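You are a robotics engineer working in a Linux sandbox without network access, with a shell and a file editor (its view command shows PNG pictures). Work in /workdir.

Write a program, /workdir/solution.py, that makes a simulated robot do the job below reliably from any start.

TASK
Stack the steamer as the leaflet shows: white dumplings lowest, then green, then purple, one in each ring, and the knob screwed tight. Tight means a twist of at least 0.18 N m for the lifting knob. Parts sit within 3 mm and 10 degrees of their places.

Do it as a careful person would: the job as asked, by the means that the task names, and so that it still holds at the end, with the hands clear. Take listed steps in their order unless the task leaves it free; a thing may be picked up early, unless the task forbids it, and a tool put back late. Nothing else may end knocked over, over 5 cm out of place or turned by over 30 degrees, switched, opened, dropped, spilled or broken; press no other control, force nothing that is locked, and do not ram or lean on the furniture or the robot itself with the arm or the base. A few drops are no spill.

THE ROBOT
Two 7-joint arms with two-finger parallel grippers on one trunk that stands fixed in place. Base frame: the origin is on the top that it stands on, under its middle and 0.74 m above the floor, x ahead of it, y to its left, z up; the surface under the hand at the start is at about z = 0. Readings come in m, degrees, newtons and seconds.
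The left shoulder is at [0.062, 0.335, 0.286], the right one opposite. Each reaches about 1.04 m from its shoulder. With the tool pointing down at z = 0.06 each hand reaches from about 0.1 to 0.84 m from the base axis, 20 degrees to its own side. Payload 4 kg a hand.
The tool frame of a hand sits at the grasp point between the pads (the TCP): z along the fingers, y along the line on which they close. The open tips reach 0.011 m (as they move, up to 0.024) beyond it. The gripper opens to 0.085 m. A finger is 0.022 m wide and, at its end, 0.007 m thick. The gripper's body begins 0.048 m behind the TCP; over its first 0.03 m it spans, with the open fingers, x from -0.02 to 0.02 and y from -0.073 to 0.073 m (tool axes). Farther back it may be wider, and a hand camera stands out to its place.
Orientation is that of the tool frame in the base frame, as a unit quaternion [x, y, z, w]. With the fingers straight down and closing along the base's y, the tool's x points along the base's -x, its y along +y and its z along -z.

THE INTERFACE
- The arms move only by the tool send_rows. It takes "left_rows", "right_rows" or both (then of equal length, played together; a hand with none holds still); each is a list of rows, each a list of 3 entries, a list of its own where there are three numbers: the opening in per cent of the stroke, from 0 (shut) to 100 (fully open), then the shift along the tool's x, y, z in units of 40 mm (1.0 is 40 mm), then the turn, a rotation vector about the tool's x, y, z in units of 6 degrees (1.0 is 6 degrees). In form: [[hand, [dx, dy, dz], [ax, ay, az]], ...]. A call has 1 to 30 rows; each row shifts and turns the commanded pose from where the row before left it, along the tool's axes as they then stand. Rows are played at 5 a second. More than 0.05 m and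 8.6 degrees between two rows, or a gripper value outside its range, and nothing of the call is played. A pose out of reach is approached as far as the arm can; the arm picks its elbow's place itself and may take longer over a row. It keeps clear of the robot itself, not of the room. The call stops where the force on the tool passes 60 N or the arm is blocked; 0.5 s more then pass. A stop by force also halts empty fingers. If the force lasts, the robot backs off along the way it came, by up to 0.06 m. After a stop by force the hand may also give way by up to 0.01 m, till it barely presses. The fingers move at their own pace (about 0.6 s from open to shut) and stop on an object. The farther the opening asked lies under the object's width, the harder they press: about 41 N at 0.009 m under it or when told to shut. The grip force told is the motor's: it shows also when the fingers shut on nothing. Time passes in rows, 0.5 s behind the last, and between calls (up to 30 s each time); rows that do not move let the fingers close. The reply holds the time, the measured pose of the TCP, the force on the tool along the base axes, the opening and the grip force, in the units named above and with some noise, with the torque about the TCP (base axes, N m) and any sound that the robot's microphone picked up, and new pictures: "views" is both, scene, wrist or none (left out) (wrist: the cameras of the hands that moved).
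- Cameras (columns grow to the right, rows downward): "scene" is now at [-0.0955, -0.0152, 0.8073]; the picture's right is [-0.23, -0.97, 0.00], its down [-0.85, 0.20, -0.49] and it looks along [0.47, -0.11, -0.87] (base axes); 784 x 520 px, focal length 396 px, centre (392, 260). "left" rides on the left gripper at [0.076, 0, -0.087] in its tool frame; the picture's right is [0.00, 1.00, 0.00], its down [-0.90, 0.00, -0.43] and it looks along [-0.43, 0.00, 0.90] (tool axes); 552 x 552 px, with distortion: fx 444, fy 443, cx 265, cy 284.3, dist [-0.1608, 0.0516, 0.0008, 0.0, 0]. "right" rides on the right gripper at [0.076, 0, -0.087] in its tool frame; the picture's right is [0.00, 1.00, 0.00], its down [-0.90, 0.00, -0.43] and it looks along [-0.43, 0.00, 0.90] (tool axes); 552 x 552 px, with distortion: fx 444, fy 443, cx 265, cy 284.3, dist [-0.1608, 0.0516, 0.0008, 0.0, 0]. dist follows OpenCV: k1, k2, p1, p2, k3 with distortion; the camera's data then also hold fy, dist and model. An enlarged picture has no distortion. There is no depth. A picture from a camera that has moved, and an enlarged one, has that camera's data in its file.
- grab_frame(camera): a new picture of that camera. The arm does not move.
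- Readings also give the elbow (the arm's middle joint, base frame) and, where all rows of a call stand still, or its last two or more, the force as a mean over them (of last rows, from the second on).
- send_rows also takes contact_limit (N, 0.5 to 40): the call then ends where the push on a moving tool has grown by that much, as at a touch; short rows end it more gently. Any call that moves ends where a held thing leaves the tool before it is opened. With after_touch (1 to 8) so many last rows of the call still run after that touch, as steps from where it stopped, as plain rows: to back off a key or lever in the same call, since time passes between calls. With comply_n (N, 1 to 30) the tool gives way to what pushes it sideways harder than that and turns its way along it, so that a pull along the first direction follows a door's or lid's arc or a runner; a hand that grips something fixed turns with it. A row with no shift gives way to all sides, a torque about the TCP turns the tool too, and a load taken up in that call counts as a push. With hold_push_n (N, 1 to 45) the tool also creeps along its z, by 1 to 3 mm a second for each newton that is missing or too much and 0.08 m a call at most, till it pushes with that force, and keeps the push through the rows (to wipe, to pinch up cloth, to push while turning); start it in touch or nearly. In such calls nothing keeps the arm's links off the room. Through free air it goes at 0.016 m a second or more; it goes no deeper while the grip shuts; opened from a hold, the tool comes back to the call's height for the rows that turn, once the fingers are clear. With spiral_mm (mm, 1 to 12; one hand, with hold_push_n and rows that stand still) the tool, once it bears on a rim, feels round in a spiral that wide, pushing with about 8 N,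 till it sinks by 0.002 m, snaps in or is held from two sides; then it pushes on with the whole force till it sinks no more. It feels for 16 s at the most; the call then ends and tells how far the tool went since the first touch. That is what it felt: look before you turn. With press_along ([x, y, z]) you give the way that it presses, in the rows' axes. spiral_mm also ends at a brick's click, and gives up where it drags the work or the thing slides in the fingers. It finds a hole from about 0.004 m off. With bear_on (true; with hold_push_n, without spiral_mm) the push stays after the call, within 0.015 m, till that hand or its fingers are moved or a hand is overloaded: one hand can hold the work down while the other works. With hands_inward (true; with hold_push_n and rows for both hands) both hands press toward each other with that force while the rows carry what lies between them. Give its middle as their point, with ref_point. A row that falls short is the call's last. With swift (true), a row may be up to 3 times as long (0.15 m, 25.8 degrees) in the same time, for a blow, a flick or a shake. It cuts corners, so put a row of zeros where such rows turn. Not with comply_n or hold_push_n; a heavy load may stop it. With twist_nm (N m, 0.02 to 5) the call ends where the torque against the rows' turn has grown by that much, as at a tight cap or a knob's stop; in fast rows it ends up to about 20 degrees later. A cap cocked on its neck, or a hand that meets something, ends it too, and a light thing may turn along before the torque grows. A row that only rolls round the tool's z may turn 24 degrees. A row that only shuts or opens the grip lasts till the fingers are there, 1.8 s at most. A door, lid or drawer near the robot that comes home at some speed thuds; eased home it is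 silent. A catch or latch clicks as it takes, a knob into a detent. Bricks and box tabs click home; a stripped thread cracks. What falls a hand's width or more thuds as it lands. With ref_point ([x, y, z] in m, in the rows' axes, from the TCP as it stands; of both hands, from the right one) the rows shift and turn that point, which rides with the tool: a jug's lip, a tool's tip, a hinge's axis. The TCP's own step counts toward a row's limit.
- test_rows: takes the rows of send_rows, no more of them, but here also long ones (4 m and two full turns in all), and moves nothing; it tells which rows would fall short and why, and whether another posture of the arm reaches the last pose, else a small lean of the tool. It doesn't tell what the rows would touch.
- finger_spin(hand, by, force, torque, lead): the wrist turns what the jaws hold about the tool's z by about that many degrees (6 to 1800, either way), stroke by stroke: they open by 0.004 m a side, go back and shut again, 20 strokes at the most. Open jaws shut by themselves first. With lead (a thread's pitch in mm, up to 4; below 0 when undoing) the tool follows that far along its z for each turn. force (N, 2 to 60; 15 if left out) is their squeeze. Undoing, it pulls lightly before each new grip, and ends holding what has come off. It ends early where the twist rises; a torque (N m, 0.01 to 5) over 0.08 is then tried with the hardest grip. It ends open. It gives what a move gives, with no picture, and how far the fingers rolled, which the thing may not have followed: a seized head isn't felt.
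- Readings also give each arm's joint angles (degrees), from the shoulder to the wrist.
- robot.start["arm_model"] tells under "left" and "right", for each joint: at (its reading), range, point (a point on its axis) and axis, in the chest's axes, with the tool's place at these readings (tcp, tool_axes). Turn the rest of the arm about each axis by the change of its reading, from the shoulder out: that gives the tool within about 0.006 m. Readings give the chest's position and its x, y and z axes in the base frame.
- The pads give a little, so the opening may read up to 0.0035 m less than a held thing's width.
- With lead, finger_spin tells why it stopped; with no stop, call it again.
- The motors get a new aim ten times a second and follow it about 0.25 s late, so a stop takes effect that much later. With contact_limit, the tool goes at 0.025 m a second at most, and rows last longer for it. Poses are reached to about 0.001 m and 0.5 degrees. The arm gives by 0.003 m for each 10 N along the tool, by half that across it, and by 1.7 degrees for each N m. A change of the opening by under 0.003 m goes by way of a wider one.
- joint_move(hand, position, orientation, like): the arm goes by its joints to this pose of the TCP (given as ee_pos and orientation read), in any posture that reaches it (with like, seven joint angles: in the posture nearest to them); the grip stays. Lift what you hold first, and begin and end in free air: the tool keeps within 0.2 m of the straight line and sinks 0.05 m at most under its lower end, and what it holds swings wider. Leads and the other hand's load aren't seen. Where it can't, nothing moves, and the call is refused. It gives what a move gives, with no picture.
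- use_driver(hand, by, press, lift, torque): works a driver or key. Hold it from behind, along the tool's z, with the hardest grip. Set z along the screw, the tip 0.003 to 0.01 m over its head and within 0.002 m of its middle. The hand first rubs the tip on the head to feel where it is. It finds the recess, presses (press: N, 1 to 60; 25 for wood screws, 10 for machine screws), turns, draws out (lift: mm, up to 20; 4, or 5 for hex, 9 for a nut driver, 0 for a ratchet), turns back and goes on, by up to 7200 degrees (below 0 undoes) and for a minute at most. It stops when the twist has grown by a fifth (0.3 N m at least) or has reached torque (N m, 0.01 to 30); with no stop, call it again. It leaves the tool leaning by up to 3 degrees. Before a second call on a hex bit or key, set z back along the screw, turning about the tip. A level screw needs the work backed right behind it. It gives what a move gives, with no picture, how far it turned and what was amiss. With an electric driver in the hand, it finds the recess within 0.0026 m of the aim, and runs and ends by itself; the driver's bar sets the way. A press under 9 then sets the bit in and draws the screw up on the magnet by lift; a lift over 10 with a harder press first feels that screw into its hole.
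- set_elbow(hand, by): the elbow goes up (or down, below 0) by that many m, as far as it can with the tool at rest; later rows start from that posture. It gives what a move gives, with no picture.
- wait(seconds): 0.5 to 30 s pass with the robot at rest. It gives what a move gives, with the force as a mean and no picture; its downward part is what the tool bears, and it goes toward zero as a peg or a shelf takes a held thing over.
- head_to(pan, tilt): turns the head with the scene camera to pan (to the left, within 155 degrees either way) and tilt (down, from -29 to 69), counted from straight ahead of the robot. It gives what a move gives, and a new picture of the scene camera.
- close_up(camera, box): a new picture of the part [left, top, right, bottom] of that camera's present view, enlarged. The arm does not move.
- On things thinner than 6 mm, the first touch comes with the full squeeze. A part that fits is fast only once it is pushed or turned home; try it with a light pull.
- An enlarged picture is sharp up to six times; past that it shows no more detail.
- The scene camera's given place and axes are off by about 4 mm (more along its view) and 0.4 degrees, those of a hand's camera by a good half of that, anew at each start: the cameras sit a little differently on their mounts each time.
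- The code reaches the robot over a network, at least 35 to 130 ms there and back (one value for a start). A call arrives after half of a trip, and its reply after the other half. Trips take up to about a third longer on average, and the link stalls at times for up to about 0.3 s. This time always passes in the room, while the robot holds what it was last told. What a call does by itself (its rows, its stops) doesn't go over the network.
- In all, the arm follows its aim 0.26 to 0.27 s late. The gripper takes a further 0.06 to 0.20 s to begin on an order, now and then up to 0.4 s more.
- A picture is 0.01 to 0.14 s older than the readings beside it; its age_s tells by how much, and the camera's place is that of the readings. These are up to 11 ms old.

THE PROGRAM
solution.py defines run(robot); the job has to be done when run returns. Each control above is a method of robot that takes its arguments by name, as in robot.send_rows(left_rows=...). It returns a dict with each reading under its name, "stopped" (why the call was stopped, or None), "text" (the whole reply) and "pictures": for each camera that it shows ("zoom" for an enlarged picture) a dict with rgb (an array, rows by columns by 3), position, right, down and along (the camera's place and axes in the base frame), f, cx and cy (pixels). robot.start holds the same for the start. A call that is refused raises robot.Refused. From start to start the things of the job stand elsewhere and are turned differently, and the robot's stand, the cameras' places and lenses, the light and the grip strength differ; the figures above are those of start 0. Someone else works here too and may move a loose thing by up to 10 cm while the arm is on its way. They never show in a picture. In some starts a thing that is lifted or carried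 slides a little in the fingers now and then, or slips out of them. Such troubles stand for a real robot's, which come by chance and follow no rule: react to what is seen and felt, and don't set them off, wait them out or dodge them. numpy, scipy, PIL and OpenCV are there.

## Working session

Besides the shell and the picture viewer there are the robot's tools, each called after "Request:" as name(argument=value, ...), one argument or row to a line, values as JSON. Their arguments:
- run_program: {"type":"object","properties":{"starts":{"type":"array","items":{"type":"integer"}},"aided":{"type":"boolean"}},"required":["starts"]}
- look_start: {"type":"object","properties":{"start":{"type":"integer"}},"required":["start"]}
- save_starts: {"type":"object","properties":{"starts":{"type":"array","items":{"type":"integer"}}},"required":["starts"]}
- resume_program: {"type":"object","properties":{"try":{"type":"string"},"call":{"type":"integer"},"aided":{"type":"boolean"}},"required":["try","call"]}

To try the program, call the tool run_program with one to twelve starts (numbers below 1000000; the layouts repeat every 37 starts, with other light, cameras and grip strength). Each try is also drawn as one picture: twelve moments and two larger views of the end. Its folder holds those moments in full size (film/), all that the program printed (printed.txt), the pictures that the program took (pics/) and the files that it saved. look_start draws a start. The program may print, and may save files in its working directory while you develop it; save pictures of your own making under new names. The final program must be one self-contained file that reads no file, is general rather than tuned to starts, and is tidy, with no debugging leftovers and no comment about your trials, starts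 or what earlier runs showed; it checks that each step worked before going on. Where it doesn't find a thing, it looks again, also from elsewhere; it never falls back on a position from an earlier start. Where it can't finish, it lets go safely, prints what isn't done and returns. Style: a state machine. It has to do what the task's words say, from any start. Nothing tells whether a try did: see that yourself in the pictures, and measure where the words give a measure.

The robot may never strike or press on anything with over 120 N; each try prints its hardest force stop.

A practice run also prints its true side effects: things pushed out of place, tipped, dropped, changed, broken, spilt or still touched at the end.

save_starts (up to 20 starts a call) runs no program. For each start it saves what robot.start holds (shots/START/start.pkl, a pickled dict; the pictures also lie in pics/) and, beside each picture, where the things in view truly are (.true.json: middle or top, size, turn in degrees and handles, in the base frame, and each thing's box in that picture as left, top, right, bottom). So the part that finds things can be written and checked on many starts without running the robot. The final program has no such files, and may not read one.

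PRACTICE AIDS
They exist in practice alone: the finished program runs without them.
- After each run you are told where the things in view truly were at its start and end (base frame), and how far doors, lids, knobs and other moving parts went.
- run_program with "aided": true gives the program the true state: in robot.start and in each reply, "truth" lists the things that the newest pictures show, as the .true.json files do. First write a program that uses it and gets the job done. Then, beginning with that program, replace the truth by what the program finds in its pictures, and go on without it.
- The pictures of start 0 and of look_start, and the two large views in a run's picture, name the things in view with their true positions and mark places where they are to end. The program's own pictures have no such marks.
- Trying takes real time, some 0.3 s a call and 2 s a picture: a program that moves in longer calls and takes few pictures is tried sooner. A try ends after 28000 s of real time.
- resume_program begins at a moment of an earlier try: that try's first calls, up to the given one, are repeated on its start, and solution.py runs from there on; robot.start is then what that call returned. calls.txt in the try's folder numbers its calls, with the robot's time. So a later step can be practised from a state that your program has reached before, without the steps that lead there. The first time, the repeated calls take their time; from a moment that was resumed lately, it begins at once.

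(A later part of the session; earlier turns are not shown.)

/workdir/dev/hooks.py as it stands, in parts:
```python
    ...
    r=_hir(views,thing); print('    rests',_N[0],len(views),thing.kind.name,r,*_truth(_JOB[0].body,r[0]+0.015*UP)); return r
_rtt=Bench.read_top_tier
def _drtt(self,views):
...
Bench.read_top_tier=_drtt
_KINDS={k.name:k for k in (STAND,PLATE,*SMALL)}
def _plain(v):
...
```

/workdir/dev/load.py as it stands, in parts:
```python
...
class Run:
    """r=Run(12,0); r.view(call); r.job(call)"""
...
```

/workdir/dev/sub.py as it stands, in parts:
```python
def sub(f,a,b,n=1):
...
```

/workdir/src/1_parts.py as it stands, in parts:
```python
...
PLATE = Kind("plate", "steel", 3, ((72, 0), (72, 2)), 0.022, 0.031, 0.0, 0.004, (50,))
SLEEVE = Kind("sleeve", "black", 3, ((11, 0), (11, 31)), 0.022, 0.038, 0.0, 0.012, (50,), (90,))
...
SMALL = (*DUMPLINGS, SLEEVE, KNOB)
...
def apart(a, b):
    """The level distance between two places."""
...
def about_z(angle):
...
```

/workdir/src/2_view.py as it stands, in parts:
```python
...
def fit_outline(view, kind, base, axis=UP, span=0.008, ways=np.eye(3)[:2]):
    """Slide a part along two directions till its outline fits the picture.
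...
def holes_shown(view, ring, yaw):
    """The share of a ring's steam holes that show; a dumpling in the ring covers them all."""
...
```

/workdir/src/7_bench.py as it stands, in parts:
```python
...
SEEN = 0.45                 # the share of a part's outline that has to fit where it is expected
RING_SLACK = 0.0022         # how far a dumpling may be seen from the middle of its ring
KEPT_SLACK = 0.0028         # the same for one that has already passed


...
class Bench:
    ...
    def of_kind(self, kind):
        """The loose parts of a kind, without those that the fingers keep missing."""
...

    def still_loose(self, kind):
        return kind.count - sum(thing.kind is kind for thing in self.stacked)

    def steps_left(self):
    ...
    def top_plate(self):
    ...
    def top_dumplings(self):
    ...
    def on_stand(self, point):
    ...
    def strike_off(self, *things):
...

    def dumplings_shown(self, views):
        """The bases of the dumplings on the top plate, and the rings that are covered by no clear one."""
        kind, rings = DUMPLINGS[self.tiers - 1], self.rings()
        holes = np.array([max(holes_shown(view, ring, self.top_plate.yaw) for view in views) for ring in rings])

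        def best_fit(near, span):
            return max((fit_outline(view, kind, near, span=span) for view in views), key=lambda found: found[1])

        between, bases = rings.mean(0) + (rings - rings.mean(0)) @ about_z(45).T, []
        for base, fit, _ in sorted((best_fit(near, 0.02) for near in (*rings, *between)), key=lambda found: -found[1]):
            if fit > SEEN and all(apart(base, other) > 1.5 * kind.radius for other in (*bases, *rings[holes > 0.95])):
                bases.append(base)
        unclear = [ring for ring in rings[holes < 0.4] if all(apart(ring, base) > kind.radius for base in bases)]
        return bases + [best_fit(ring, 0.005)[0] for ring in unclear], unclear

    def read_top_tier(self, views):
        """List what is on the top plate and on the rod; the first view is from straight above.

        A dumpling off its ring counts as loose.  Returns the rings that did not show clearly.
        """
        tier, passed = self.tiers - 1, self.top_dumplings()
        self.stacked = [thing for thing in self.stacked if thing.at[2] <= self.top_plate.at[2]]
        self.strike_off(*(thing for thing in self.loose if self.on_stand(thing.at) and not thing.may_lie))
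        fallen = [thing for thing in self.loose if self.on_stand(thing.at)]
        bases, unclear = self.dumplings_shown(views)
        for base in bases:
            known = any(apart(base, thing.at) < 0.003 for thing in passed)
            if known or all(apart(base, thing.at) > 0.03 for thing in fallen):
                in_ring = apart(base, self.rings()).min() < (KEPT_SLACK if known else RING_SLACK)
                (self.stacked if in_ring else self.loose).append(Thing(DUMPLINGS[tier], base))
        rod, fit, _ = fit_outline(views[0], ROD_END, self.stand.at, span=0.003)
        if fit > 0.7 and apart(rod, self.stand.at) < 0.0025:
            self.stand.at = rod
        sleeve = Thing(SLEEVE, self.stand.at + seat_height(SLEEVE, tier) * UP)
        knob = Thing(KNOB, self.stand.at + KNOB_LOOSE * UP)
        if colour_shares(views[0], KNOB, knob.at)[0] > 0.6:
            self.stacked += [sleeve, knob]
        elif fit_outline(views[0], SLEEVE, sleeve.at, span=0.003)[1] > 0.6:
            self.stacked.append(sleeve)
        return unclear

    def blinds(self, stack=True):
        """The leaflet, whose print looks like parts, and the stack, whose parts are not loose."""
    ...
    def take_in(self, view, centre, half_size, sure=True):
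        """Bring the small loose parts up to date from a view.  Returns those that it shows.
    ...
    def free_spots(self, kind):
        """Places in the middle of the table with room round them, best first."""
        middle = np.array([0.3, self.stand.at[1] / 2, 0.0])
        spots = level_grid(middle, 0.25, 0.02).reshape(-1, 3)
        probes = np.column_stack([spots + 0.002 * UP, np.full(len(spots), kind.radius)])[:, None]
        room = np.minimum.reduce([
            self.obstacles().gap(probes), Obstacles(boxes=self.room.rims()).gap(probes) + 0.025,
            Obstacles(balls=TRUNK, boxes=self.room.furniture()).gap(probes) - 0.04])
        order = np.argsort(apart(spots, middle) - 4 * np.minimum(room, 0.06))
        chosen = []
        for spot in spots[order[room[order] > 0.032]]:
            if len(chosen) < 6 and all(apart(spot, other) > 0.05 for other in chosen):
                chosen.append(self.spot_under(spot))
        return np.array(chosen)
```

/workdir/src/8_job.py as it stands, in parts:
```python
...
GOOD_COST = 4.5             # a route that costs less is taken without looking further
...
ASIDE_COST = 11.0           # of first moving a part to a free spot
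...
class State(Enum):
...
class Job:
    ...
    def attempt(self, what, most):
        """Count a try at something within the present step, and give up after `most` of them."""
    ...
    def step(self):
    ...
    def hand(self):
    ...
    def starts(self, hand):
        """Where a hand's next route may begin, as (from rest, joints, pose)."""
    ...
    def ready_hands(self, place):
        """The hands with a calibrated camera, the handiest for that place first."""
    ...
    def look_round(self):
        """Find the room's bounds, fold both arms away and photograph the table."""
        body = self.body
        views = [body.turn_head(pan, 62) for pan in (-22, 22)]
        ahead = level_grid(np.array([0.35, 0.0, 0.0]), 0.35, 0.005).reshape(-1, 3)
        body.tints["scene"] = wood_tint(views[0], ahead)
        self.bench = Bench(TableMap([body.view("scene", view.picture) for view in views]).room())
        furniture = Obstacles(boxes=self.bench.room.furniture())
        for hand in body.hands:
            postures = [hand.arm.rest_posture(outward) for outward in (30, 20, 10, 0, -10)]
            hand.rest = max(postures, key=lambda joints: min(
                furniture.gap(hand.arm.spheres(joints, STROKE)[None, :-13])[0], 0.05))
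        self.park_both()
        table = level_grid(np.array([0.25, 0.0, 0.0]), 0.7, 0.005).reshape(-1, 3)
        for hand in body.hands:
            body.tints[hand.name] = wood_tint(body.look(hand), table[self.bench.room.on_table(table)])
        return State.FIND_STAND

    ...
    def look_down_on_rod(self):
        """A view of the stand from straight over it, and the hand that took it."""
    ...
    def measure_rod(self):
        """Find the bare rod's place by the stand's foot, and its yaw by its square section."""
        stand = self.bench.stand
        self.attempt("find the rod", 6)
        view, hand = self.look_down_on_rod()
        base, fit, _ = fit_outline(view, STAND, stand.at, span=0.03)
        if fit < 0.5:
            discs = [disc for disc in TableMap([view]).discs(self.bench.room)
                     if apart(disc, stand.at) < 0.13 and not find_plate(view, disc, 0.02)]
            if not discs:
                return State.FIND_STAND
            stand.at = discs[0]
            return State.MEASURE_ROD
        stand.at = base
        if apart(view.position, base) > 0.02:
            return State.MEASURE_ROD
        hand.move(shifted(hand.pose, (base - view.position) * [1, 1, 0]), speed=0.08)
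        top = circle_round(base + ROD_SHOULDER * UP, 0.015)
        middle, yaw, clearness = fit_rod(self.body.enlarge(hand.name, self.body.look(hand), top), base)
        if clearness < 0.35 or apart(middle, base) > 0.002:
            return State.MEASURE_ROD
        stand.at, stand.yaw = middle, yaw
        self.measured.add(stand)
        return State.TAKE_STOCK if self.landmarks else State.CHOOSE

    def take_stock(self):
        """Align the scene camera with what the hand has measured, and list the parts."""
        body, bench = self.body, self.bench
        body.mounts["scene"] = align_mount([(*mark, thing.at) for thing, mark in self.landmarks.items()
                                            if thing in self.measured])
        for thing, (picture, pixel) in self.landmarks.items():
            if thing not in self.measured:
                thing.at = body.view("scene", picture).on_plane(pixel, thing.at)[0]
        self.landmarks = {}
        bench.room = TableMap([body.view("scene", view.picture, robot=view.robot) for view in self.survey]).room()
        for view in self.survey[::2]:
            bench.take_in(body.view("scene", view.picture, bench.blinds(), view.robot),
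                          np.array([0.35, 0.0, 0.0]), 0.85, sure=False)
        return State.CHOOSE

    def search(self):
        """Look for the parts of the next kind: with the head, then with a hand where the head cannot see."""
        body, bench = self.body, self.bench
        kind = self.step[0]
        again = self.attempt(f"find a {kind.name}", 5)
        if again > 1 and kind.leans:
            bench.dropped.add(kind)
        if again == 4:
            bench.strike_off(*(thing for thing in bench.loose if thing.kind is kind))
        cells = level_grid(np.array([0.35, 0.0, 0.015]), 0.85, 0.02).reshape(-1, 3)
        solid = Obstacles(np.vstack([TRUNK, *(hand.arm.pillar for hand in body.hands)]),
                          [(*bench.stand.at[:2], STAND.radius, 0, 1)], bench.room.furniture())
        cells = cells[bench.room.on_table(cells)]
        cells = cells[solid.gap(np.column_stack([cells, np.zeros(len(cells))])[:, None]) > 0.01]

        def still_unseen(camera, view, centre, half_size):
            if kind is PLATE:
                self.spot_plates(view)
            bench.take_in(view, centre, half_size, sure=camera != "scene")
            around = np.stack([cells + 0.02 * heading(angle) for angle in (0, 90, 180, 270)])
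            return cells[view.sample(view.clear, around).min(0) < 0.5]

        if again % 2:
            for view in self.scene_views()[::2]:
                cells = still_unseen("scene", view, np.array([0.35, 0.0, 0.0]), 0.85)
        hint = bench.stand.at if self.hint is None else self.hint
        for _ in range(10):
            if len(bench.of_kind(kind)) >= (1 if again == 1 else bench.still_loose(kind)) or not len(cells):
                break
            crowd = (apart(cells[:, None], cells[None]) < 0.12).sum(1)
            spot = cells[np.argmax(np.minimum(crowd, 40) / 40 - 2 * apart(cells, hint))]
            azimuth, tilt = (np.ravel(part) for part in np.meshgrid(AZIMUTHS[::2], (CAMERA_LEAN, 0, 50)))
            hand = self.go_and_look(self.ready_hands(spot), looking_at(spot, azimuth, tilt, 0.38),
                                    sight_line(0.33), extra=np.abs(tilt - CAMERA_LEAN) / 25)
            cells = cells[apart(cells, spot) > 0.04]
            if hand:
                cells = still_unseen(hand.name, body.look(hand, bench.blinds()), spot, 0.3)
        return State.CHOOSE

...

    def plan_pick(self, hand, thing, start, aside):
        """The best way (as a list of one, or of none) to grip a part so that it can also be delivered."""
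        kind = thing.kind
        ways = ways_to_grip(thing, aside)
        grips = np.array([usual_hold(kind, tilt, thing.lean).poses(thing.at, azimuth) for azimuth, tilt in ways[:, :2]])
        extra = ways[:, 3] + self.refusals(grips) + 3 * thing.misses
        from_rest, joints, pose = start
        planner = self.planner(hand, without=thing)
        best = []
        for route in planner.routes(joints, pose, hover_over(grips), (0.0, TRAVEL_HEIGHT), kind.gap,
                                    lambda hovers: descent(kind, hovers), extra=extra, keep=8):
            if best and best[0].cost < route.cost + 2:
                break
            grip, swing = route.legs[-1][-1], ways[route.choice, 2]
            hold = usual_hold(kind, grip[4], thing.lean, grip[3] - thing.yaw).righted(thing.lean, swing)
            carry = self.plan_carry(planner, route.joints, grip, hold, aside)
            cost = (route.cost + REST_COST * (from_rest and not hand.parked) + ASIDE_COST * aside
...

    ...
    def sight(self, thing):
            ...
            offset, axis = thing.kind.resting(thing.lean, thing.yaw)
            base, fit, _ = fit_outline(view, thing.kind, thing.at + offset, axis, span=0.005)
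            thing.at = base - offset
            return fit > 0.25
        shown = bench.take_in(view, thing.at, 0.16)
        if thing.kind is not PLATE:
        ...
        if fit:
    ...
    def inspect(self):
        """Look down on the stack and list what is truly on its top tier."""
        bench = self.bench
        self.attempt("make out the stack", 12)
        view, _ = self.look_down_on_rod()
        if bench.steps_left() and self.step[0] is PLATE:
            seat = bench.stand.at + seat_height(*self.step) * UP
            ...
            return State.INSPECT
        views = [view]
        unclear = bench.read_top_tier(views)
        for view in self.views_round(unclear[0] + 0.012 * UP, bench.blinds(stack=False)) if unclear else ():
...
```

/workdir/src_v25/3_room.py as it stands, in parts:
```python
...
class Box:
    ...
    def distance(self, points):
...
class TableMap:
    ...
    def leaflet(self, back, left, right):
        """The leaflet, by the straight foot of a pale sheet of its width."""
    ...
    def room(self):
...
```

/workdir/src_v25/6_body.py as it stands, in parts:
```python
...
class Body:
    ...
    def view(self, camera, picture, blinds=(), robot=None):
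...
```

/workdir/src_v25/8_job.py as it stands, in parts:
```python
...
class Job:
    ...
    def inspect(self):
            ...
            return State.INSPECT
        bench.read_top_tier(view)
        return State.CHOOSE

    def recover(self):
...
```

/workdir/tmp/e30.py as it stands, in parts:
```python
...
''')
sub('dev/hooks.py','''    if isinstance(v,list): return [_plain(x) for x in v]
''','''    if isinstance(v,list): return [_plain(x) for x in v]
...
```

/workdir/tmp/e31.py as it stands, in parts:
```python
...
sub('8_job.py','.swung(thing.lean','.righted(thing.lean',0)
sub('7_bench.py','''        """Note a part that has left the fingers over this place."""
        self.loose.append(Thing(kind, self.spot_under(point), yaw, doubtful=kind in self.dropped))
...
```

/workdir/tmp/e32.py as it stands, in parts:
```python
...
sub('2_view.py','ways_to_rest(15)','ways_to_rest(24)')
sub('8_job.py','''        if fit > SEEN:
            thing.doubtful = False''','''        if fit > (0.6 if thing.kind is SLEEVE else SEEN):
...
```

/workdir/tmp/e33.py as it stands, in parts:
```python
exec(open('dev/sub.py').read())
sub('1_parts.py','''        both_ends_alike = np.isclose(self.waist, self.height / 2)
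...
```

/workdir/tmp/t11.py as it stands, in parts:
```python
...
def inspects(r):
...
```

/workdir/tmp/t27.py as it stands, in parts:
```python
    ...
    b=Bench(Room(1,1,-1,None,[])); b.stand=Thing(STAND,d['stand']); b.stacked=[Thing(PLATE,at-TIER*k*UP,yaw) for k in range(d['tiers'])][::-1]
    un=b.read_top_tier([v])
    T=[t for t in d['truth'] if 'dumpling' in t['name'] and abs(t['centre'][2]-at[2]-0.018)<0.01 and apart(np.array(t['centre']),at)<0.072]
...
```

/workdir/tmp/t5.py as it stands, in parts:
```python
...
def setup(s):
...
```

View /workdir/tmp/m1.png

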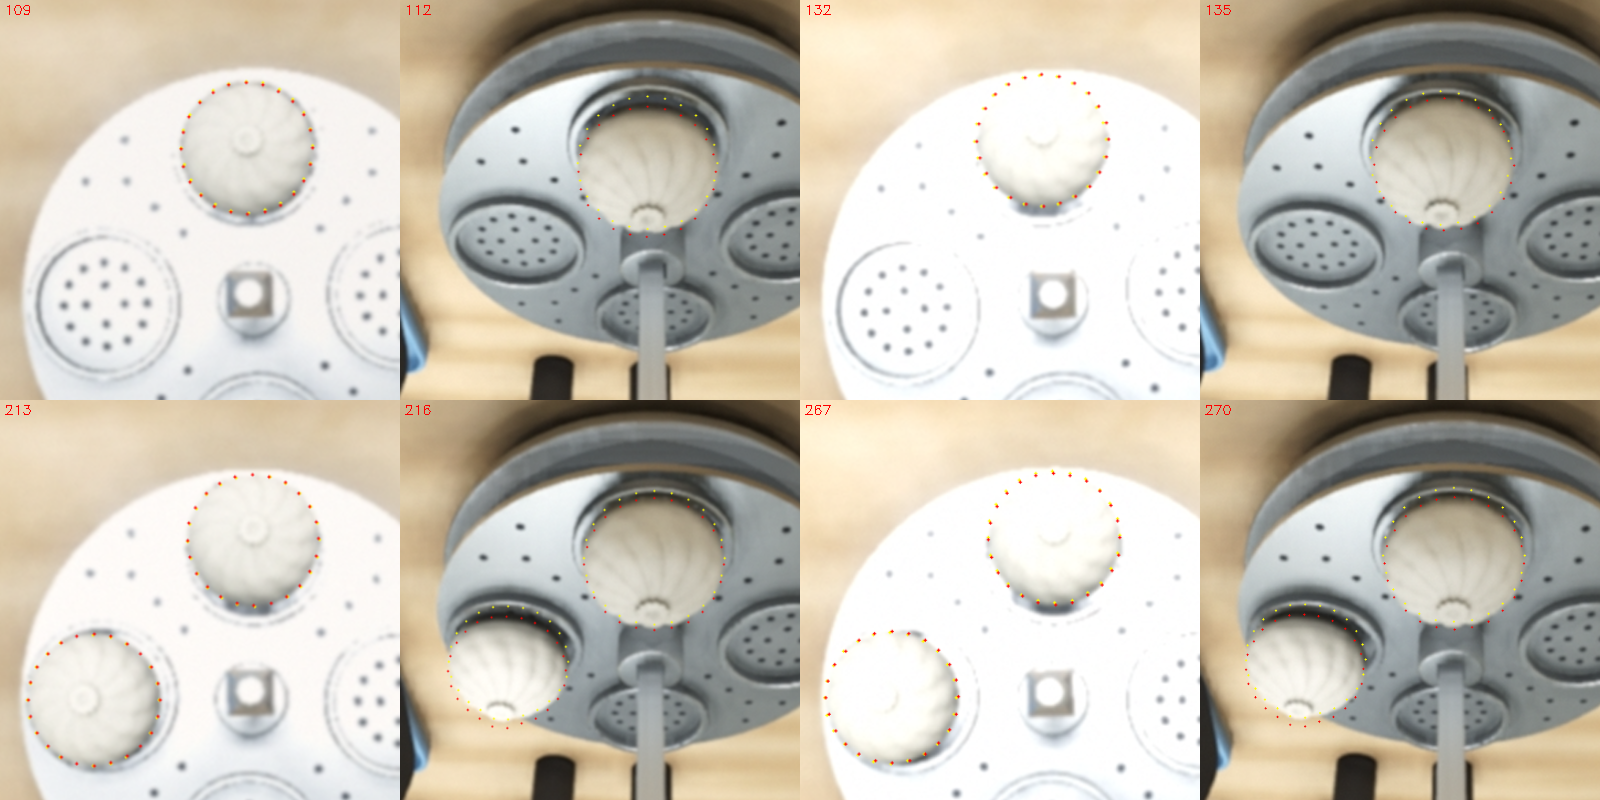

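View /workdir/runs/029_start18/film.png

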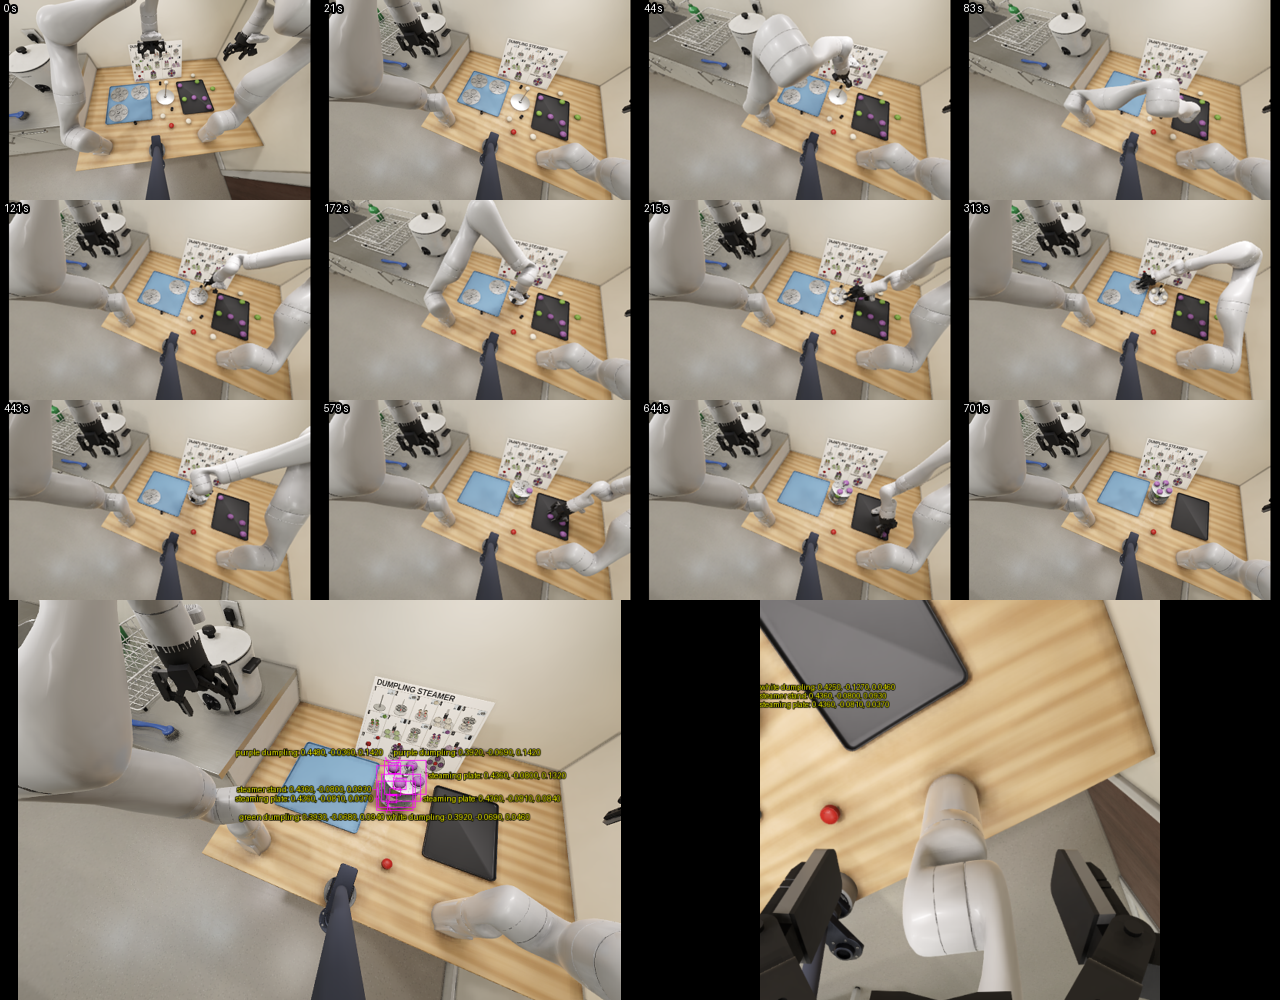

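```bash
cd /workdir && cat > tmp/t33.py <<'EOF'
exec(open('tmp/t5.py').read().split("if __name__")[0])
for s in range(20):
    job=setup(s); b=job.bench
    print(s,b.stand.at[:2],'leaflet foot %.3f'%(b.room.leaflet.distance(b.stand.at)),sorted((round(1000*float(apart(t.at,b.stand.at))),t.kind.name[:2]) for t in b.loose)[:5])
job=Run(29,18).job(478); b=job.bench; th=b.of_kind(SLEEVE)[0]; print(b.room.leaflet.distance(th.at),b.stand.at)
full=list(b.stacked)
for n in (0,1,5,7,11,13,17):
    b.stacked=full[:n]; out=[]
    for d in (0,0.01,0.02):
        b.stand.at=b.stand.at-[d,0,0]
        for t in b.stacked: t.at=t.at-[d,0,0]
        P=[p for h in job.body.hands for st in job.starts(h)[-1:] for p in job.plan_pick(h,th,st,True)]
        out.append([(p.hand.name,round(p.cost),p.route.legs[-1][-1,3:]) for p in P])
        b.stand.at=b.stand.at+[d,0,0]
        for t in b.stacked: t.at=t.at+[d,0,0]
    print(n,out)
EOF
python tmp/t33.py; grep -n "stand \|#.*measure_rod\|find_stand" runs/029_start18/printed.txt | head -12
```

```text
0 [ 0.334 -0.107] leaflet foot 0.249 [(145, 'sl'), (151, 'wh'), (177, 'gr'), (196, 'sl'), (199, 'gr')]
1 [ 0.348 -0.222] leaflet foot 0.214 [(109, 'sl'), (150, 'pu'), (160, 'wh'), (188, 'gr'), (204, 'pu')]
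2 [ 0.296 -0.05 ] leaflet foot 0.244 [(144, 'sl'), (149, 'sl'), (166, 'pu'), (205, 'kn'), (217, 'wh')]
3 [ 0.319 -0.199] leaflet foot 0.270 [(131, 'sl'), (143, 'kn'), (157, 'wh'), (176, 'sl'), (213, 'gr')]
4 [0.353 0.139] leaflet foot 0.182 [(72, 'wh'), (103, 'wh'), (138, 'sl'), (158, 'gr'), (162, 'wh')]
5 [0.401 0.128] leaflet foot 0.144 [(73, 'wh'), (74, 'wh'), (133, 'pu'), (202, 'gr'), (209, 'kn')]
6 [0.298 0.149] leaflet foot 0.228 [(124, 'wh'), (129, 'wh'), (129, 'wh'), (140, 'sl'), (140, 'wh')]
7 [ 0.363 -0.016] leaflet foot 0.220 [(133, 'gr'), (141, 'gr'), (155, 'wh'), (163, 'pu'), (178, 'sl')]
8 [0.298 0.14 ] leaflet foot 0.234 [(113, 'gr'), (138, 'pu'), (138, 'wh'), (140, 'sl'), (143, 'kn')]
9 [0.364 0.146] leaflet foot 0.231 [(66, 'wh'), (136, 'pu'), (136, 'sl'), (158, 'wh'), (163, 'pu')]
10 [ 0.354 -0.021] leaflet foot 0.220 [(153, 'wh'), (154, 'gr'), (163, 'pu'), (163, 'wh'), (189, 'gr')]
11 [ 0.355 -0.222] leaflet foot 0.225 [(71, 'wh'), (136, 'wh'), (144, 'sl'), (153, 'sl'), (159, 'gr')]
12 [ 0.344 -0.016] leaflet foot 0.236 [(129, 'pu'), (139, 'sl'), (145, 'wh'), (171, 'gr'), (188, 'gr')]
13 [0.298 0.149] leaflet foot 0.255 [(78, 'wh'), (96, 'wh'), (127, 'wh'), (133, 'sl'), (138, 'sl')]
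14 [ 0.361 -0.023] leaflet foot 0.207 [(118, 'sl'), (139, 'wh'), (150, 'wh'), (174, 'sl'), (190, 'sl')]
15 [ 0.353 -0.029] leaflet foot 0.233 [(147, 'wh'), (155, 'wh'), (157, 'kn'), (166, 'pu'), (183, 'gr')]
16 [ 0.364 -0.016] leaflet foot 0.221 [(136, 'sl'), (138, 'kn'), (152, 'wh'), (156, 'gr'), (165, 'gr')]
17 [ 0.341 -0.221] leaflet foot 0.236 [(121, 'sl'), (125, 'gr'), (148, 'kn'), (155, 'gr'), (207, 'sl')]
18 [ 0.394 -0.109] leaflet foot 0.187 [(110, 'wh'), (125, 'sl'), (138, 'sl'), (147, 'wh'), (154, 'gr')]
19 [ 0.365 -0.02 ] leaflet foot 0.212 [(110, 'sl'), (135, 'sl'), (153, 'kn'), (163, 'gr'), (182, 'gr')]
0.05031855297269666 [ 0.436  -0.0806  0.    ]
0 [[('left', 22, array([0., 0.])), ('right', 16, array([150.,  20.]))], [('left', 16, array([30., 20.])), ('right', 12, array([150.,   0.]))], [('left', 16, array([-30.,  20.])), ('right', 12, array([45.,  0.]))]]
1 [[('left', 22, array([0., 0.])), ('right', 19, array([0., 0.]))], [('left', 16, array([-30.,  20.])), ('right', 13, array([150.,   0.]))], [('left', 16, array([-30.,  20.])), ('right', 12, array([45.,  0.]))]]
5 [[('left', 22, array([0., 0.])), ('right', 19, array([0., 0.]))], [('left', 17, array([-210.,    0.])), ('right', 13, array([150.,   0.]))], [('left', 16, array([30., 20.])), ('right', 12, array([45.,  0.]))]]
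7 [[('left', 29, array([0., 0.])), ('right', 22, array([180.,  20.]))], [('left', 20, array([-165.,    0.])), ('right', 15, array([150.,  20.]))], [('left', 16, array([-165.,    0.])), ('right', 12, array([165.,   0.]))]]
11 [[('left', 29, array([0., 0.])), ('right', 22, array([180.,  20.]))], [('left', 20, array([-165.,    0.])), ('right', 15, array([150.,  20.]))], [('left', 16, array([-195.,    0.])), ('right', 12, array([165.,   0.]))]]
13 [[('right', 23, array([180.,  20.]))], [('left', 23, array([-150.,   20.])), ('right', 15, array([150.,  20.]))], [('left', 18, array([-135.,   20.])), ('right', 14, array([150.,  20.]))]]
17 [[], [('left', 40, array([-135.,   20.])), ('right', 24, array([150.,  20.]))], [('left', 19, array([-135.,   20.])), ('right', 15, array([135.,  20.]))]]
2:[  17.5] #9 find_stand 
3:    stand [ 0.394  -0.1138  0.    ] 0.0 {'plate': 3, 'white ': 0, 'green ': 0, 'purple': 0, 'sleeve': 0, 'knob': 0}
6:[  38.3] #28 measure_rod 
7:    stand [ 0.4356 -0.0808  0.    ] 0.0 [('steamer ', [0.436, -0.08, 0.093], -15.0, 0)]
8:[  41.7] #31 measure_rod 
9:    stand [ 0.4359 -0.081   0.    ] 75.2 [('steamer ', [0.436, -0.08, 0.093], -15.0, 0)]
12:    stand [ 0.4359 -0.081   0.    ] 75.2 {'plate': 3, 'white ': 4, 'green ': 3, 'purple': 4, 'sleeve': 2, 'knob': 1}
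29:    stacked 1 stand [ 0.4359 -0.081   0.    ] 75.2 offs [] loose on it []
34:    stacked 1 stand [ 0.436  -0.0807  0.    ] 75.1 offs [] loose on it []
48:    stacked 2 stand [ 0.4362 -0.0805  0.    ] 75.1 offs [0.4] loose on it []
62:    stacked 3 stand [ 0.4361 -0.0805  0.    ] 75.2 offs [0.4, 0.8] loose on it []
76:    stacked 4 stand [ 0.4355 -0.0807  0.    ] 75.2 offs [0.4, 0.9, 1.9] loose on it []
```

```bash
cd /workdir && cat > tmp/e34.py <<'EOF'
exec(open('dev/sub.py').read())
between('7_bench.py','    def dumplings_shown(','        for base in bases:\n            known','''    def dumplings_shown(self, view):
        """The bases of the dumplings that a view from above shows on the top plate.

        In the plate's glare a white one has hardly any outline, but still covers its ring's holes.
        """
        kind, rings = DUMPLINGS[self.tiers - 1], self.rings()
        holes = np.array([holes_shown(view, ring, self.top_plate.yaw) for ring in rings])
        between = rings.mean(0) + (rings - rings.mean(0)) @ about_z(45).T
        fits = [fit_outline(view, kind, near, span=0.02) for near in (*rings, *between)]
        bases = []
        for base, fit, _ in sorted(fits, key=lambda found: -found[1]):
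            if fit > SEEN and all(apart(base, other) > 1.5 * kind.radius for other in (*bases, *rings[holes > 0.95])):
                bases.append(base)
        for ring in rings[holes < 0.4]:
            if all(apart(ring, base) > kind.radius for base in bases):
                base, fit, _ = fit_outline(view, kind, ring, span=0.006)
                bases.append(base if fit > 0.23 or apart(base, ring) > 0.006 else ring)
        return bases

    def read_top_tier(self, view):
        """List what a view from above shows on the top plate and the rod; a dumpling off its ring counts as loose."""
        tier, passed = self.tiers - 1, self.top_dumplings()
        self.stacked = [thing for thing in self.stacked if thing.at[2] <= self.top_plate.at[2]]
        self.strike_off(*(thing for thing in self.loose if self.on_stand(thing.at) and not thing.may_lie))
        fallen = [thing for thing in self.loose if self.on_stand(thing.at)]
''')
sub('7_bench.py','        for base in bases:\n            known','        for base in self.dumplings_shown(view):\n            known')
sub('7_bench.py','views[0]','view',0)
sub('7_bench.py','        return unclear\n','')
sub('7_bench.py','base if fit > 0.23 or apart(base, ring) > 0.006 else ring','base if fit > 0.23 else ring')
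sub('7_bench.py','''KEPT_SLACK =''','''ELBOW_ROOM = 0.106          # nearer to the rod, a part may be out of reach once the stack is tall
KEPT_SLACK =''')
s=open('src/7_bench.py').read(); a='ELBOW_ROOM = 0.106          # nearer to the rod, a part may be out of reach once the stack is tall\n'; b='KEPT_SLACK = 0.0028         # the same for one that has already passed\n'
open('src/7_bench.py','w').write(s.replace(a+b,b+a))
sub('7_bench.py','''    def still_loose(self, kind):''','''    def crowding(self, next_kind):
        """The small parts for later steps that stand too near the stack."""
        return [thing for kind in SMALL if kind is not next_kind for thing in self.of_kind(kind)
                if PLATE.radius < apart(thing.at, self.stand.at) < ELBOW_ROOM and not thing.doubtful]

    def still_loose(self, kind):''')
between('8_job.py','        views = [view]\n        unclear','        return State.CHOOSE','''        bench.read_top_tier(view)
        bench.take_in(self.body.view(hand.name, view.picture, bench.blinds()), bench.stand.at, 0.12)
''')
sub('8_job.py','view, _ = self.look_down_on_rod()\n        if bench.steps_left()','view, hand = self.look_down_on_rod()\n        if bench.steps_left()')
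sub('8_job.py','"""Look down on the stack and list what is truly on its top tier."""','"""Look down on the stack and list what is truly on its top tier, and what stands close by."""')
sub('8_job.py','''            base, fit, _ = fit_outline(view, thing.kind, thing.at + offset, axis, span=0.005)
            thing.at = base - offset
            return fit > 0.25
''','''            return fit_outline(view, thing.kind, thing.at + offset, axis, span=0.005)[1] > 0.25
''')
between('8_job.py','        kind = self.step[0]\n        things = sorted','    def plan_pick(','''        kind = self.step[0]
        if self.best_pick(bench.crowding(kind), aside_only=True):
            self.attempt("make room round the stand", 8)
            return State.APPROACH
        things = sorted(bench.of_kind(kind), key=lambda thing: apart(thing.at, bench.stand.at))
        if not things:
            return State.SEARCH
        if all(thing.doubtful for thing in things) or (things[0].doubtful and bench.on_stand(things[0].at)):
            return State.EXAMINE
        self.attempt(f"put on the next {kind.name}", 16)
        things = [thing for thing in things if not thing.doubtful]
        if self.best_pick(things):
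            return State.APPROACH
        self.attempt(f"find a clear way to a {kind.name}", 2)
        bench.strike_off(*things)
        return State.SEARCH

    def best_pick(self, things, aside_only=False):
        """Settle on a way to fetch one of these parts.  Returns whether there is any."""
        picks = []
        for aside, thing in product((False, True), things):
            if aside or not (aside_only or thing.lean):
                for hand in self.ready_hands(thing.at):
                    for start in self.starts(hand):
                        if all(pick.cost > GOOD_COST + ASIDE_COST * aside for pick in picks):
                            picks += self.plan_pick(hand, thing, start, aside)
        self.pick = min(picks, key=lambda pick: pick.cost, default=None)
        return bool(picks)

''')
sub('7_bench.py','''        for spot in spots[order[room[order] > 0.032]]:
''','''        for spot in spots[order[(room[order] > 0.032) & (apart(spots[order], self.stand.at) > ELBOW_ROOM + 0.015)]]:
''')
between('dev/hooks.py','_rtt=Bench','_KINDS={','')
sub('tmp/t27.py','un=b.read_top_tier([v])','b.read_top_tier(v); un=[]')
EOF
python tmp/e34.py; python tmp/t27.py | head -20; cat > tmp/t34.py <<'EOF'
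exec(open('tmp/t11.py').read().split("if __name__")[0])
for run,s in ((29,18),(29,10),(29,15),(25,19),(25,1),(25,14),(25,16),(25,17),(21,13),(21,6),(21,8),(21,4)):
    r=Run(run,s); out=[]
    for pick,nxt in inspects(r):
        if nxt not in r.files or nxt not in r.states or nxt not in r.meta: continue
        j=r.job(nxt); b=j.bench
        if b.top_plate is None: continue
        v=r.view(nxt,True); before={t:t.at for t in b.loose}; t0=time.process_time(); b.take_in(v,b.stand.at,0.12)
        ch=[('+',t.kind.name[:3],t.at[:2].round(3).tolist(),round(1000*float(apart(t.at,b.stand.at)))) for t in b.loose if t not in before]+[('-',t.kind.name[:3],t.at[:2].round(3).tolist()) for t in before if t not in b.loose]
        ch+=[('m',t.kind.name[:3],round(1000*float(apart(t.at,before[t])))) for t in b.loose if t in before and apart(t.at,before[t])>0.004]
        if ch: out.append((nxt,len(b.stacked),ch))
    print(run,s,'cpu %.1f'%(time.process_time()-t0)); [print('   ',o) for o in out]
EOF
python tmp/t34.py
```

```text
(21, 13, 153) unclear 0 loose [np.float64(2.2)] 3 3 [0. 0. 1. 0.] 0.0
(21, 13, 180) unclear 0 loose [np.float64(2.2), np.float64(2.2)] 4 4 [0. 0. 0. 0.] 0.0
(21, 13, 209) unclear 0 loose [np.float64(2.2)] 4 4 [0. 0. 0. 0.] 0.0
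(25, 18, 627) unclear 0 loose [np.float64(7.3), np.float64(2.2)] 4 3 [0.   0.   0.31 0.  ] 0.92
(25, 18, 645) unclear 0 loose [np.float64(2.2)] 3 3 [0.06 0.   1.   0.  ] 0.91
True 843 [0.     0.     0.     0.     0.125  0.1875 0.3125]
False 589 [1. 1. 1. 1. 1. 1. 1.]
[0.     0.     0.     0.     0.     0.     0.     0.     0.     0.     0.     0.     0.     0.     0.     0.     0.9014 0.9091 0.9146 0.9157 0.9158 0.9215 0.9332 0.9396 0.9457 0.9467 0.9608 0.9668
 0.9693 0.9744 0.9745 0.9771 0.9772 0.9795 0.9815 0.9822 0.9857 0.9935 0.9986 1.    ]
29 18 cpu 0.1
    (67, 1, [('+', 'sle', [0.53, -0.084], 94)])
    (83, 1, [('+', 'sle', [0.529, -0.084], 93)])
    (137, 3, [('+', 'sle', [0.529, -0.084], 93)])
    (158, 4, [('+', 'sle', [0.529, -0.084], 93)])
    (183, 5, [('+', 'sle', [0.53, -0.084], 94)])
    (209, 6, [('+', 'sle', [0.529, -0.084], 93)])
29 10 cpu 0.3
29 15 cpu 0.0
    (216, 5, [('-', 'sle', [0.15, 0.01])])
    (236, 6, [('-', 'sle', [0.15, 0.01])])
25 19 cpu 0.0
25 1 cpu 0.0
25 14 cpu 0.1
    (63, 1, [('m', 'whi', 4)])
    (83, 1, [('m', 'whi', 4), ('m', 'whi', 4)])
    (110, 2, [('m', 'whi', 8), ('m', 'sle', 5)])
    (138, 3, [('m', 'sle', 4)])
    (162, 4, [('m', 'sle', 4)])
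    (191, 5, [('m', 'sle', 5)])
    (248, 7, [('m', 'sle', 4)])
    (291, 9, [('m', 'sle', 4)])
    (319, 10, [('m', 'sle', 4)])
25 16 cpu 0.0
    (469, 16, [('-', 'whi', [0.728, -0.153])])
    (492, 17, [('-', 'whi', [0.728, -0.153])])
    (515, 18, [('-', 'whi', [0.728, -0.153])])
    (538, 19, [('-', 'whi', [0.728, -0.153])])
    (622, 19, [('-', 'whi', [0.728, -0.153])])
25 17 cpu 0.0
    (572, 18, [('-', 'sle', [0.347, -0.371]), ('-', 'sle', [0.3, -0.371])])
    (598, 19, [('-', 'sle', [0.347, -0.371]), ('-', 'sle', [0.3, -0.371])])
    (686, 19, [('-', 'sle', [0.347, -0.371]), ('-', 'sle', [0.3, -0.371])])
21 13 cpu 0.0
    (67, 1, [('+', 'whi', [0.417, 0.075], 139), ('m', 'pur', 13), ('m', 'sle', 12), ('m', 'kno', 15)])
    (102, 2, [('m', 'pur', 13), ('m', 'sle', 11)])
    (127, 3, [('m', 'pur', 13), ('m', 'sle', 11)])
    (153, 4, [('m', 'sle', 12), ('m', 'kno', 14)])
    (180, 5, [('-', 'whi', [0.326, -0.167]), ('-', 'whi', [0.55, -0.045]), ('m', 'pur', 13), ('m', 'sle', 12)])
    (209, 6, [('-', 'whi', [0.326, -0.167]), ('-', 'whi', [0.55, -0.045]), ('m', 'pur', 13), ('m', 'sle', 11), ('m', 'kno', 14)])
    (235, 7, [('-', 'whi', [0.326, -0.167]), ('-', 'whi', [0.55, -0.045]), ('m', 'pur', 13), ('m', 'sle', 11), ('m', 'kno', 14)])
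    (255, 8, [('-', 'whi', [0.326, -0.167]), ('-', 'whi', [0.55, -0.045]), ('m', 'pur', 13), ('m', 'sle', 11), ('m', 'kno', 14)])
    (280, 9, [('-', 'whi', [0.326, -0.167]), ('-', 'whi', [0.55, -0.045]), ('m', 'pur', 13), ('m', 'sle', 11)])
    (311, 10, [('-', 'whi', [0.547, -0.043]), ('m', 'pur', 13), ('m', 'sle', 12)])
    (338, 11, [('-', 'gre', [0.388, -0.309]), ('-', 'whi', [0.547, -0.043]), ('m', 'pur', 13), ('m', 'sle', 12)])
    (364, 12, [('-', 'gre', [0.388, -0.309]), ('-', 'whi', [0.547, -0.043]), ('m', 'pur', 13), ('m', 'sle', 11), ('m', 'kno', 14)])
    (395, 13, [('-', 'gre', [0.388, -0.309]), ('-', 'whi', [0.547, -0.043]), ('m', 'sle', 11), ('m', 'kno', 14)])
    (419, 14, [('-', 'gre', [0.388, -0.309]), ('-', 'whi', [0.547, -0.043]), ('m', 'pur', 13), ('m', 'sle', 11)])
    (445, 15, [('-', 'gre', [0.388, -0.309]), ('-', 'whi', [0.547, -0.043]), ('m', 'kno', 15)])
    (471, 16, [('-', 'gre', [0.388, -0.309]), ('-', 'whi', [0.547, -0.043])])
    (530, 17, [('-', 'gre', [0.388, -0.309]), ('-', 'whi', [0.548, -0.042]), ('-', 'whi', [0.68, -0.046]), ('m', 'kno', 15)])
    (560, 18, [('-', 'gre', [0.388, -0.309]), ('-', 'whi', [0.548, -0.042]), ('-', 'whi', [0.68, -0.046])])
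21 6 cpu 0.0
21 8 cpu 0.2
21 4 cpu 0.0
```

```bash
cd /workdir && python build.py dev && rm -rf src_v30 && cp -r src src_v30
```

```text
2623 lines
```

Request:
run_program(
  starts=[2,18,14,37,40,42,43,44,45,50],
  aided=true,
)

```text
start 2: the program ran to its end; ended at 1061 s after 642 calls; force stops 0; side effects: none; picture: runs/030_start2/film.png
truly, at the start (base frame, m): steamer stand middle [0.296, -0.05, 0.093], turned -178.0 degrees; steaming plate middle [0.416, 0.312, 0.013], turned -70.0 degrees; white dumpling middle [0.088, 0.012, 0.015], turned 85.0 degrees; white dumpling middle [0.144, -0.297, 0.015], turned -98.0 degrees; white dumpling middle [0.566, -0.42, 0.015], turned 49.0 degrees; spacer sleeve middle [0.088, 0.091, 0.016], turned 120.0 degrees; steaming plate middle [0.416, 0.146, 0.013], turned -35.0 degrees; green dumpling middle [0.222, -0.462, 0.015], turned 28.0 degrees; green dumpling middle [0.31, -0.448, 0.015], turned -152.0 degrees; green dumpling middle [0.437, -0.462, 0.015], turned -112.0 degrees; green dumpling middle [0.209, -0.318, 0.019], turned 128.0 degrees; spacer sleeve middle [0.147, -0.051, 0.016], turned -95.0 degrees; steaming plate middle [0.25, 0.312, 0.013], turned -90.0 degrees; purple dumpling middle [0.454, -0.101, 0.015], turned -39.0 degrees; purple dumpling middle [0.134, -0.213, 0.015], turned 34.0 degrees; purple dumpling middle [0.438, -0.295, 0.019], turned 106.0 degrees
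truly, at the end (base frame, m): steamer stand middle [0.296, -0.05, 0.093], turned -178.0 degrees; steaming plate middle [0.296, -0.05, 0.132], turned 1.0 degrees; white dumpling middle [0.297, -0.098, 0.046], turned 178.0 degrees; white dumpling middle [0.249, -0.053, 0.046], turned 110.0 degrees; steaming plate middle [0.296, -0.051, 0.036], turned -88.0 degrees; green dumpling middle [0.297, -0.095, 0.094], turned -25.0 degrees; green dumpling middle [0.25, -0.051, 0.094], turned -27.0 degrees; spacer sleeve middle [0.296, -0.05, 0.156], turned -125.0 degrees; steaming plate middle [0.296, -0.05, 0.084], turned -89.0 degrees; purple dumpling middle [0.296, -0.096, 0.142], turned 7.0 degrees; purple dumpling middle [0.296, -0.004, 0.142], turned 96.0 degrees; purple dumpling middle [0.249, -0.051, 0.142], turned -91.0 degrees; purple dumpling middle [0.342, -0.049, 0.142], turned -61.0 degrees; lifting knob middle [0.296, -0.05, 0.184], turned -154.0 degrees; rice cooker heat dial middle [0.361, 0.72, 0.222], turned to 210.0 degrees (shut 210.0, open 0.0); rice cooker lid middle [0.491, 0.72, 0.385], turned -90.0 degrees
truly, parts that move: rice cooker heat dial turns from 210 (shut) to 0 (open) degrees: 210 at the start, 210 to 210 on the way, 210 at the end
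                                                                                                                                                                                                                                                                                                                                                                                                                                                                                                                                                                                                                                                                                                                                                                                                                                                                                                                                                                                                                                                                                                                                                                                                                                                                                                                                                                                                                                                                                                                                                                                                                                                                                                                                                                                                                                                                                                                                                                                                                                                                                                                                                                                                                                                                                                                                                                                                                                                                                                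                                                                      
END stacked 19 clock 1061.4

start 18: the program ran to its end; ended at 956 s after 609 calls; force stops 0; side effects: none; picture: runs/030_start18/film.png
truly, at the start (base frame, m): steamer stand middle [0.394, -0.109, 0.093], turned -13.0 degrees; steaming plate middle [0.466, 0.262, 0.013], turned -70.0 degrees; white dumpling middle [0.538, -0.138, 0.015], turned 77.0 degrees; white dumpling middle [0.168, -0.246, 0.015], turned 88.0 degrees; white dumpling middle [0.229, -0.068, 0.015], turned 176.0 degrees; white dumpling middle [0.588, -0.391, 0.015], turned -161.0 degrees; spacer sleeve middle [0.2, 0.134, 0.016], turned 32.0 degrees; steaming plate middle [0.466, 0.096, 0.013], turned -35.0 degrees; green dumpling middle [0.349, -0.256, 0.019], turned -148.0 degrees; green dumpling middle [0.51, -0.406, 0.019], turned -115.0 degrees; green dumpling middle [0.425, -0.518, 0.015], turned -169.0 degrees; spacer sleeve middle [0.53, -0.083, 0.016], turned 103.0 degrees; steaming plate middle [0.3, 0.262, 0.013], turned -90.0 degrees; purple dumpling middle [0.337, -0.417, 0.019], turned 66.0 degrees; purple dumpling middle [0.258, -0.427, 0.019], turned 72.0 degrees; purple dumpling middle [0.355, -0.336, 0.019], turned -146.0 degrees
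truly, at the end (base frame, m): steamer stand middle [0.394, -0.109, 0.093], turned -14.0 degrees; steaming plate middle [0.394, -0.109, 0.084], turned -14.0 degrees; white dumpling middle [0.348, -0.098, 0.046], turned -167.0 degrees; white dumpling middle [0.383, -0.155, 0.046], turned -21.0 degrees; spacer sleeve middle [0.394, -0.109, 0.156], turned 77.0 degrees; steaming plate middle [0.394, -0.109, 0.037], turned -13.0 degrees; green dumpling middle [0.351, -0.099, 0.094], turned -70.0 degrees; green dumpling middle [0.383, -0.155, 0.094], turned -44.0 degrees; steaming plate middle [0.394, -0.109, 0.132], turned -104.0 degrees; purple dumpling middle [0.351, -0.098, 0.142], turned -84.0 degrees; purple dumpling middle [0.407, -0.066, 0.142], turned 139.0 degrees; purple dumpling middle [0.439, -0.122, 0.142], turned -117.0 degrees; purple dumpling middle [0.383, -0.155, 0.142], turned -64.0 degrees; lifting knob middle [0.394, -0.109, 0.184], turned -63.0 degrees; rice cooker heat dial middle [0.411, 0.67, 0.222], turned to 210.0 degrees (shut 210.0, open 0.0); rice cooker lid middle [0.541, 0.67, 0.385], turned -90.0 degrees
truly, parts that move: rice cooker heat dial turns from 210 (shut) to 0 (open) degrees: 210 at the start, 210 to 210 on the way, 210 at the end
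                                                                                                                                                                                                                                                                                                                                                                                                                                                                                                                                                                                                                                                                                                                                                                                                                                                                                                                                                                                                                                                                                                                                                                                                                                                                                                                                                                                                                                                                                                                                                                                                                                                                                                                                                                                                                                                                                                                                                                                                                                                                                                                                                                                                                                                                                                                                                                                                                                                                                                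                                                                       
END stacked 19 clock 956.4

start 14: the program ran to its end; ended at 953 s after 594 calls; force stops 0; side effects: none; picture: runs/030_start14/film.png
truly, at the start (base frame, m): steamer stand middle [0.361, -0.023, 0.093], turned -87.0 degrees; steaming plate middle [0.466, 0.362, 0.013], turned -70.0 degrees; white dumpling middle [0.233, 0.03, 0.015], turned -78.0 degrees; white dumpling middle [0.099, -0.175, 0.015], turned 107.0 degrees; white dumpling middle [0.498, -0.084, 0.015], turned 106.0 degrees; white dumpling middle [0.152, -0.088, 0.015], turned -171.0 degrees; spacer sleeve middle [0.53, 0.017, 0.016], turned 76.0 degrees; steaming plate middle [0.466, 0.196, 0.013], turned -35.0 degrees; green dumpling middle [0.133, 0.042, 0.015], turned -92.0 degrees; green dumpling middle [0.475, -0.452, 0.015], turned 96.0 degrees; green dumpling middle [0.416, -0.321, 0.019], turned -131.0 degrees; green dumpling middle [0.132, -0.253, 0.015], turned -19.0 degrees; spacer sleeve middle [0.472, 0.016, 0.016], turned 20.0 degrees; steaming plate middle [0.3, 0.362, 0.013], turned -90.0 degrees; purple dumpling middle [0.477, -0.2, 0.019], turned -169.0 degrees; purple dumpling middle [0.289, -0.426, 0.015], turned -78.0 degrees
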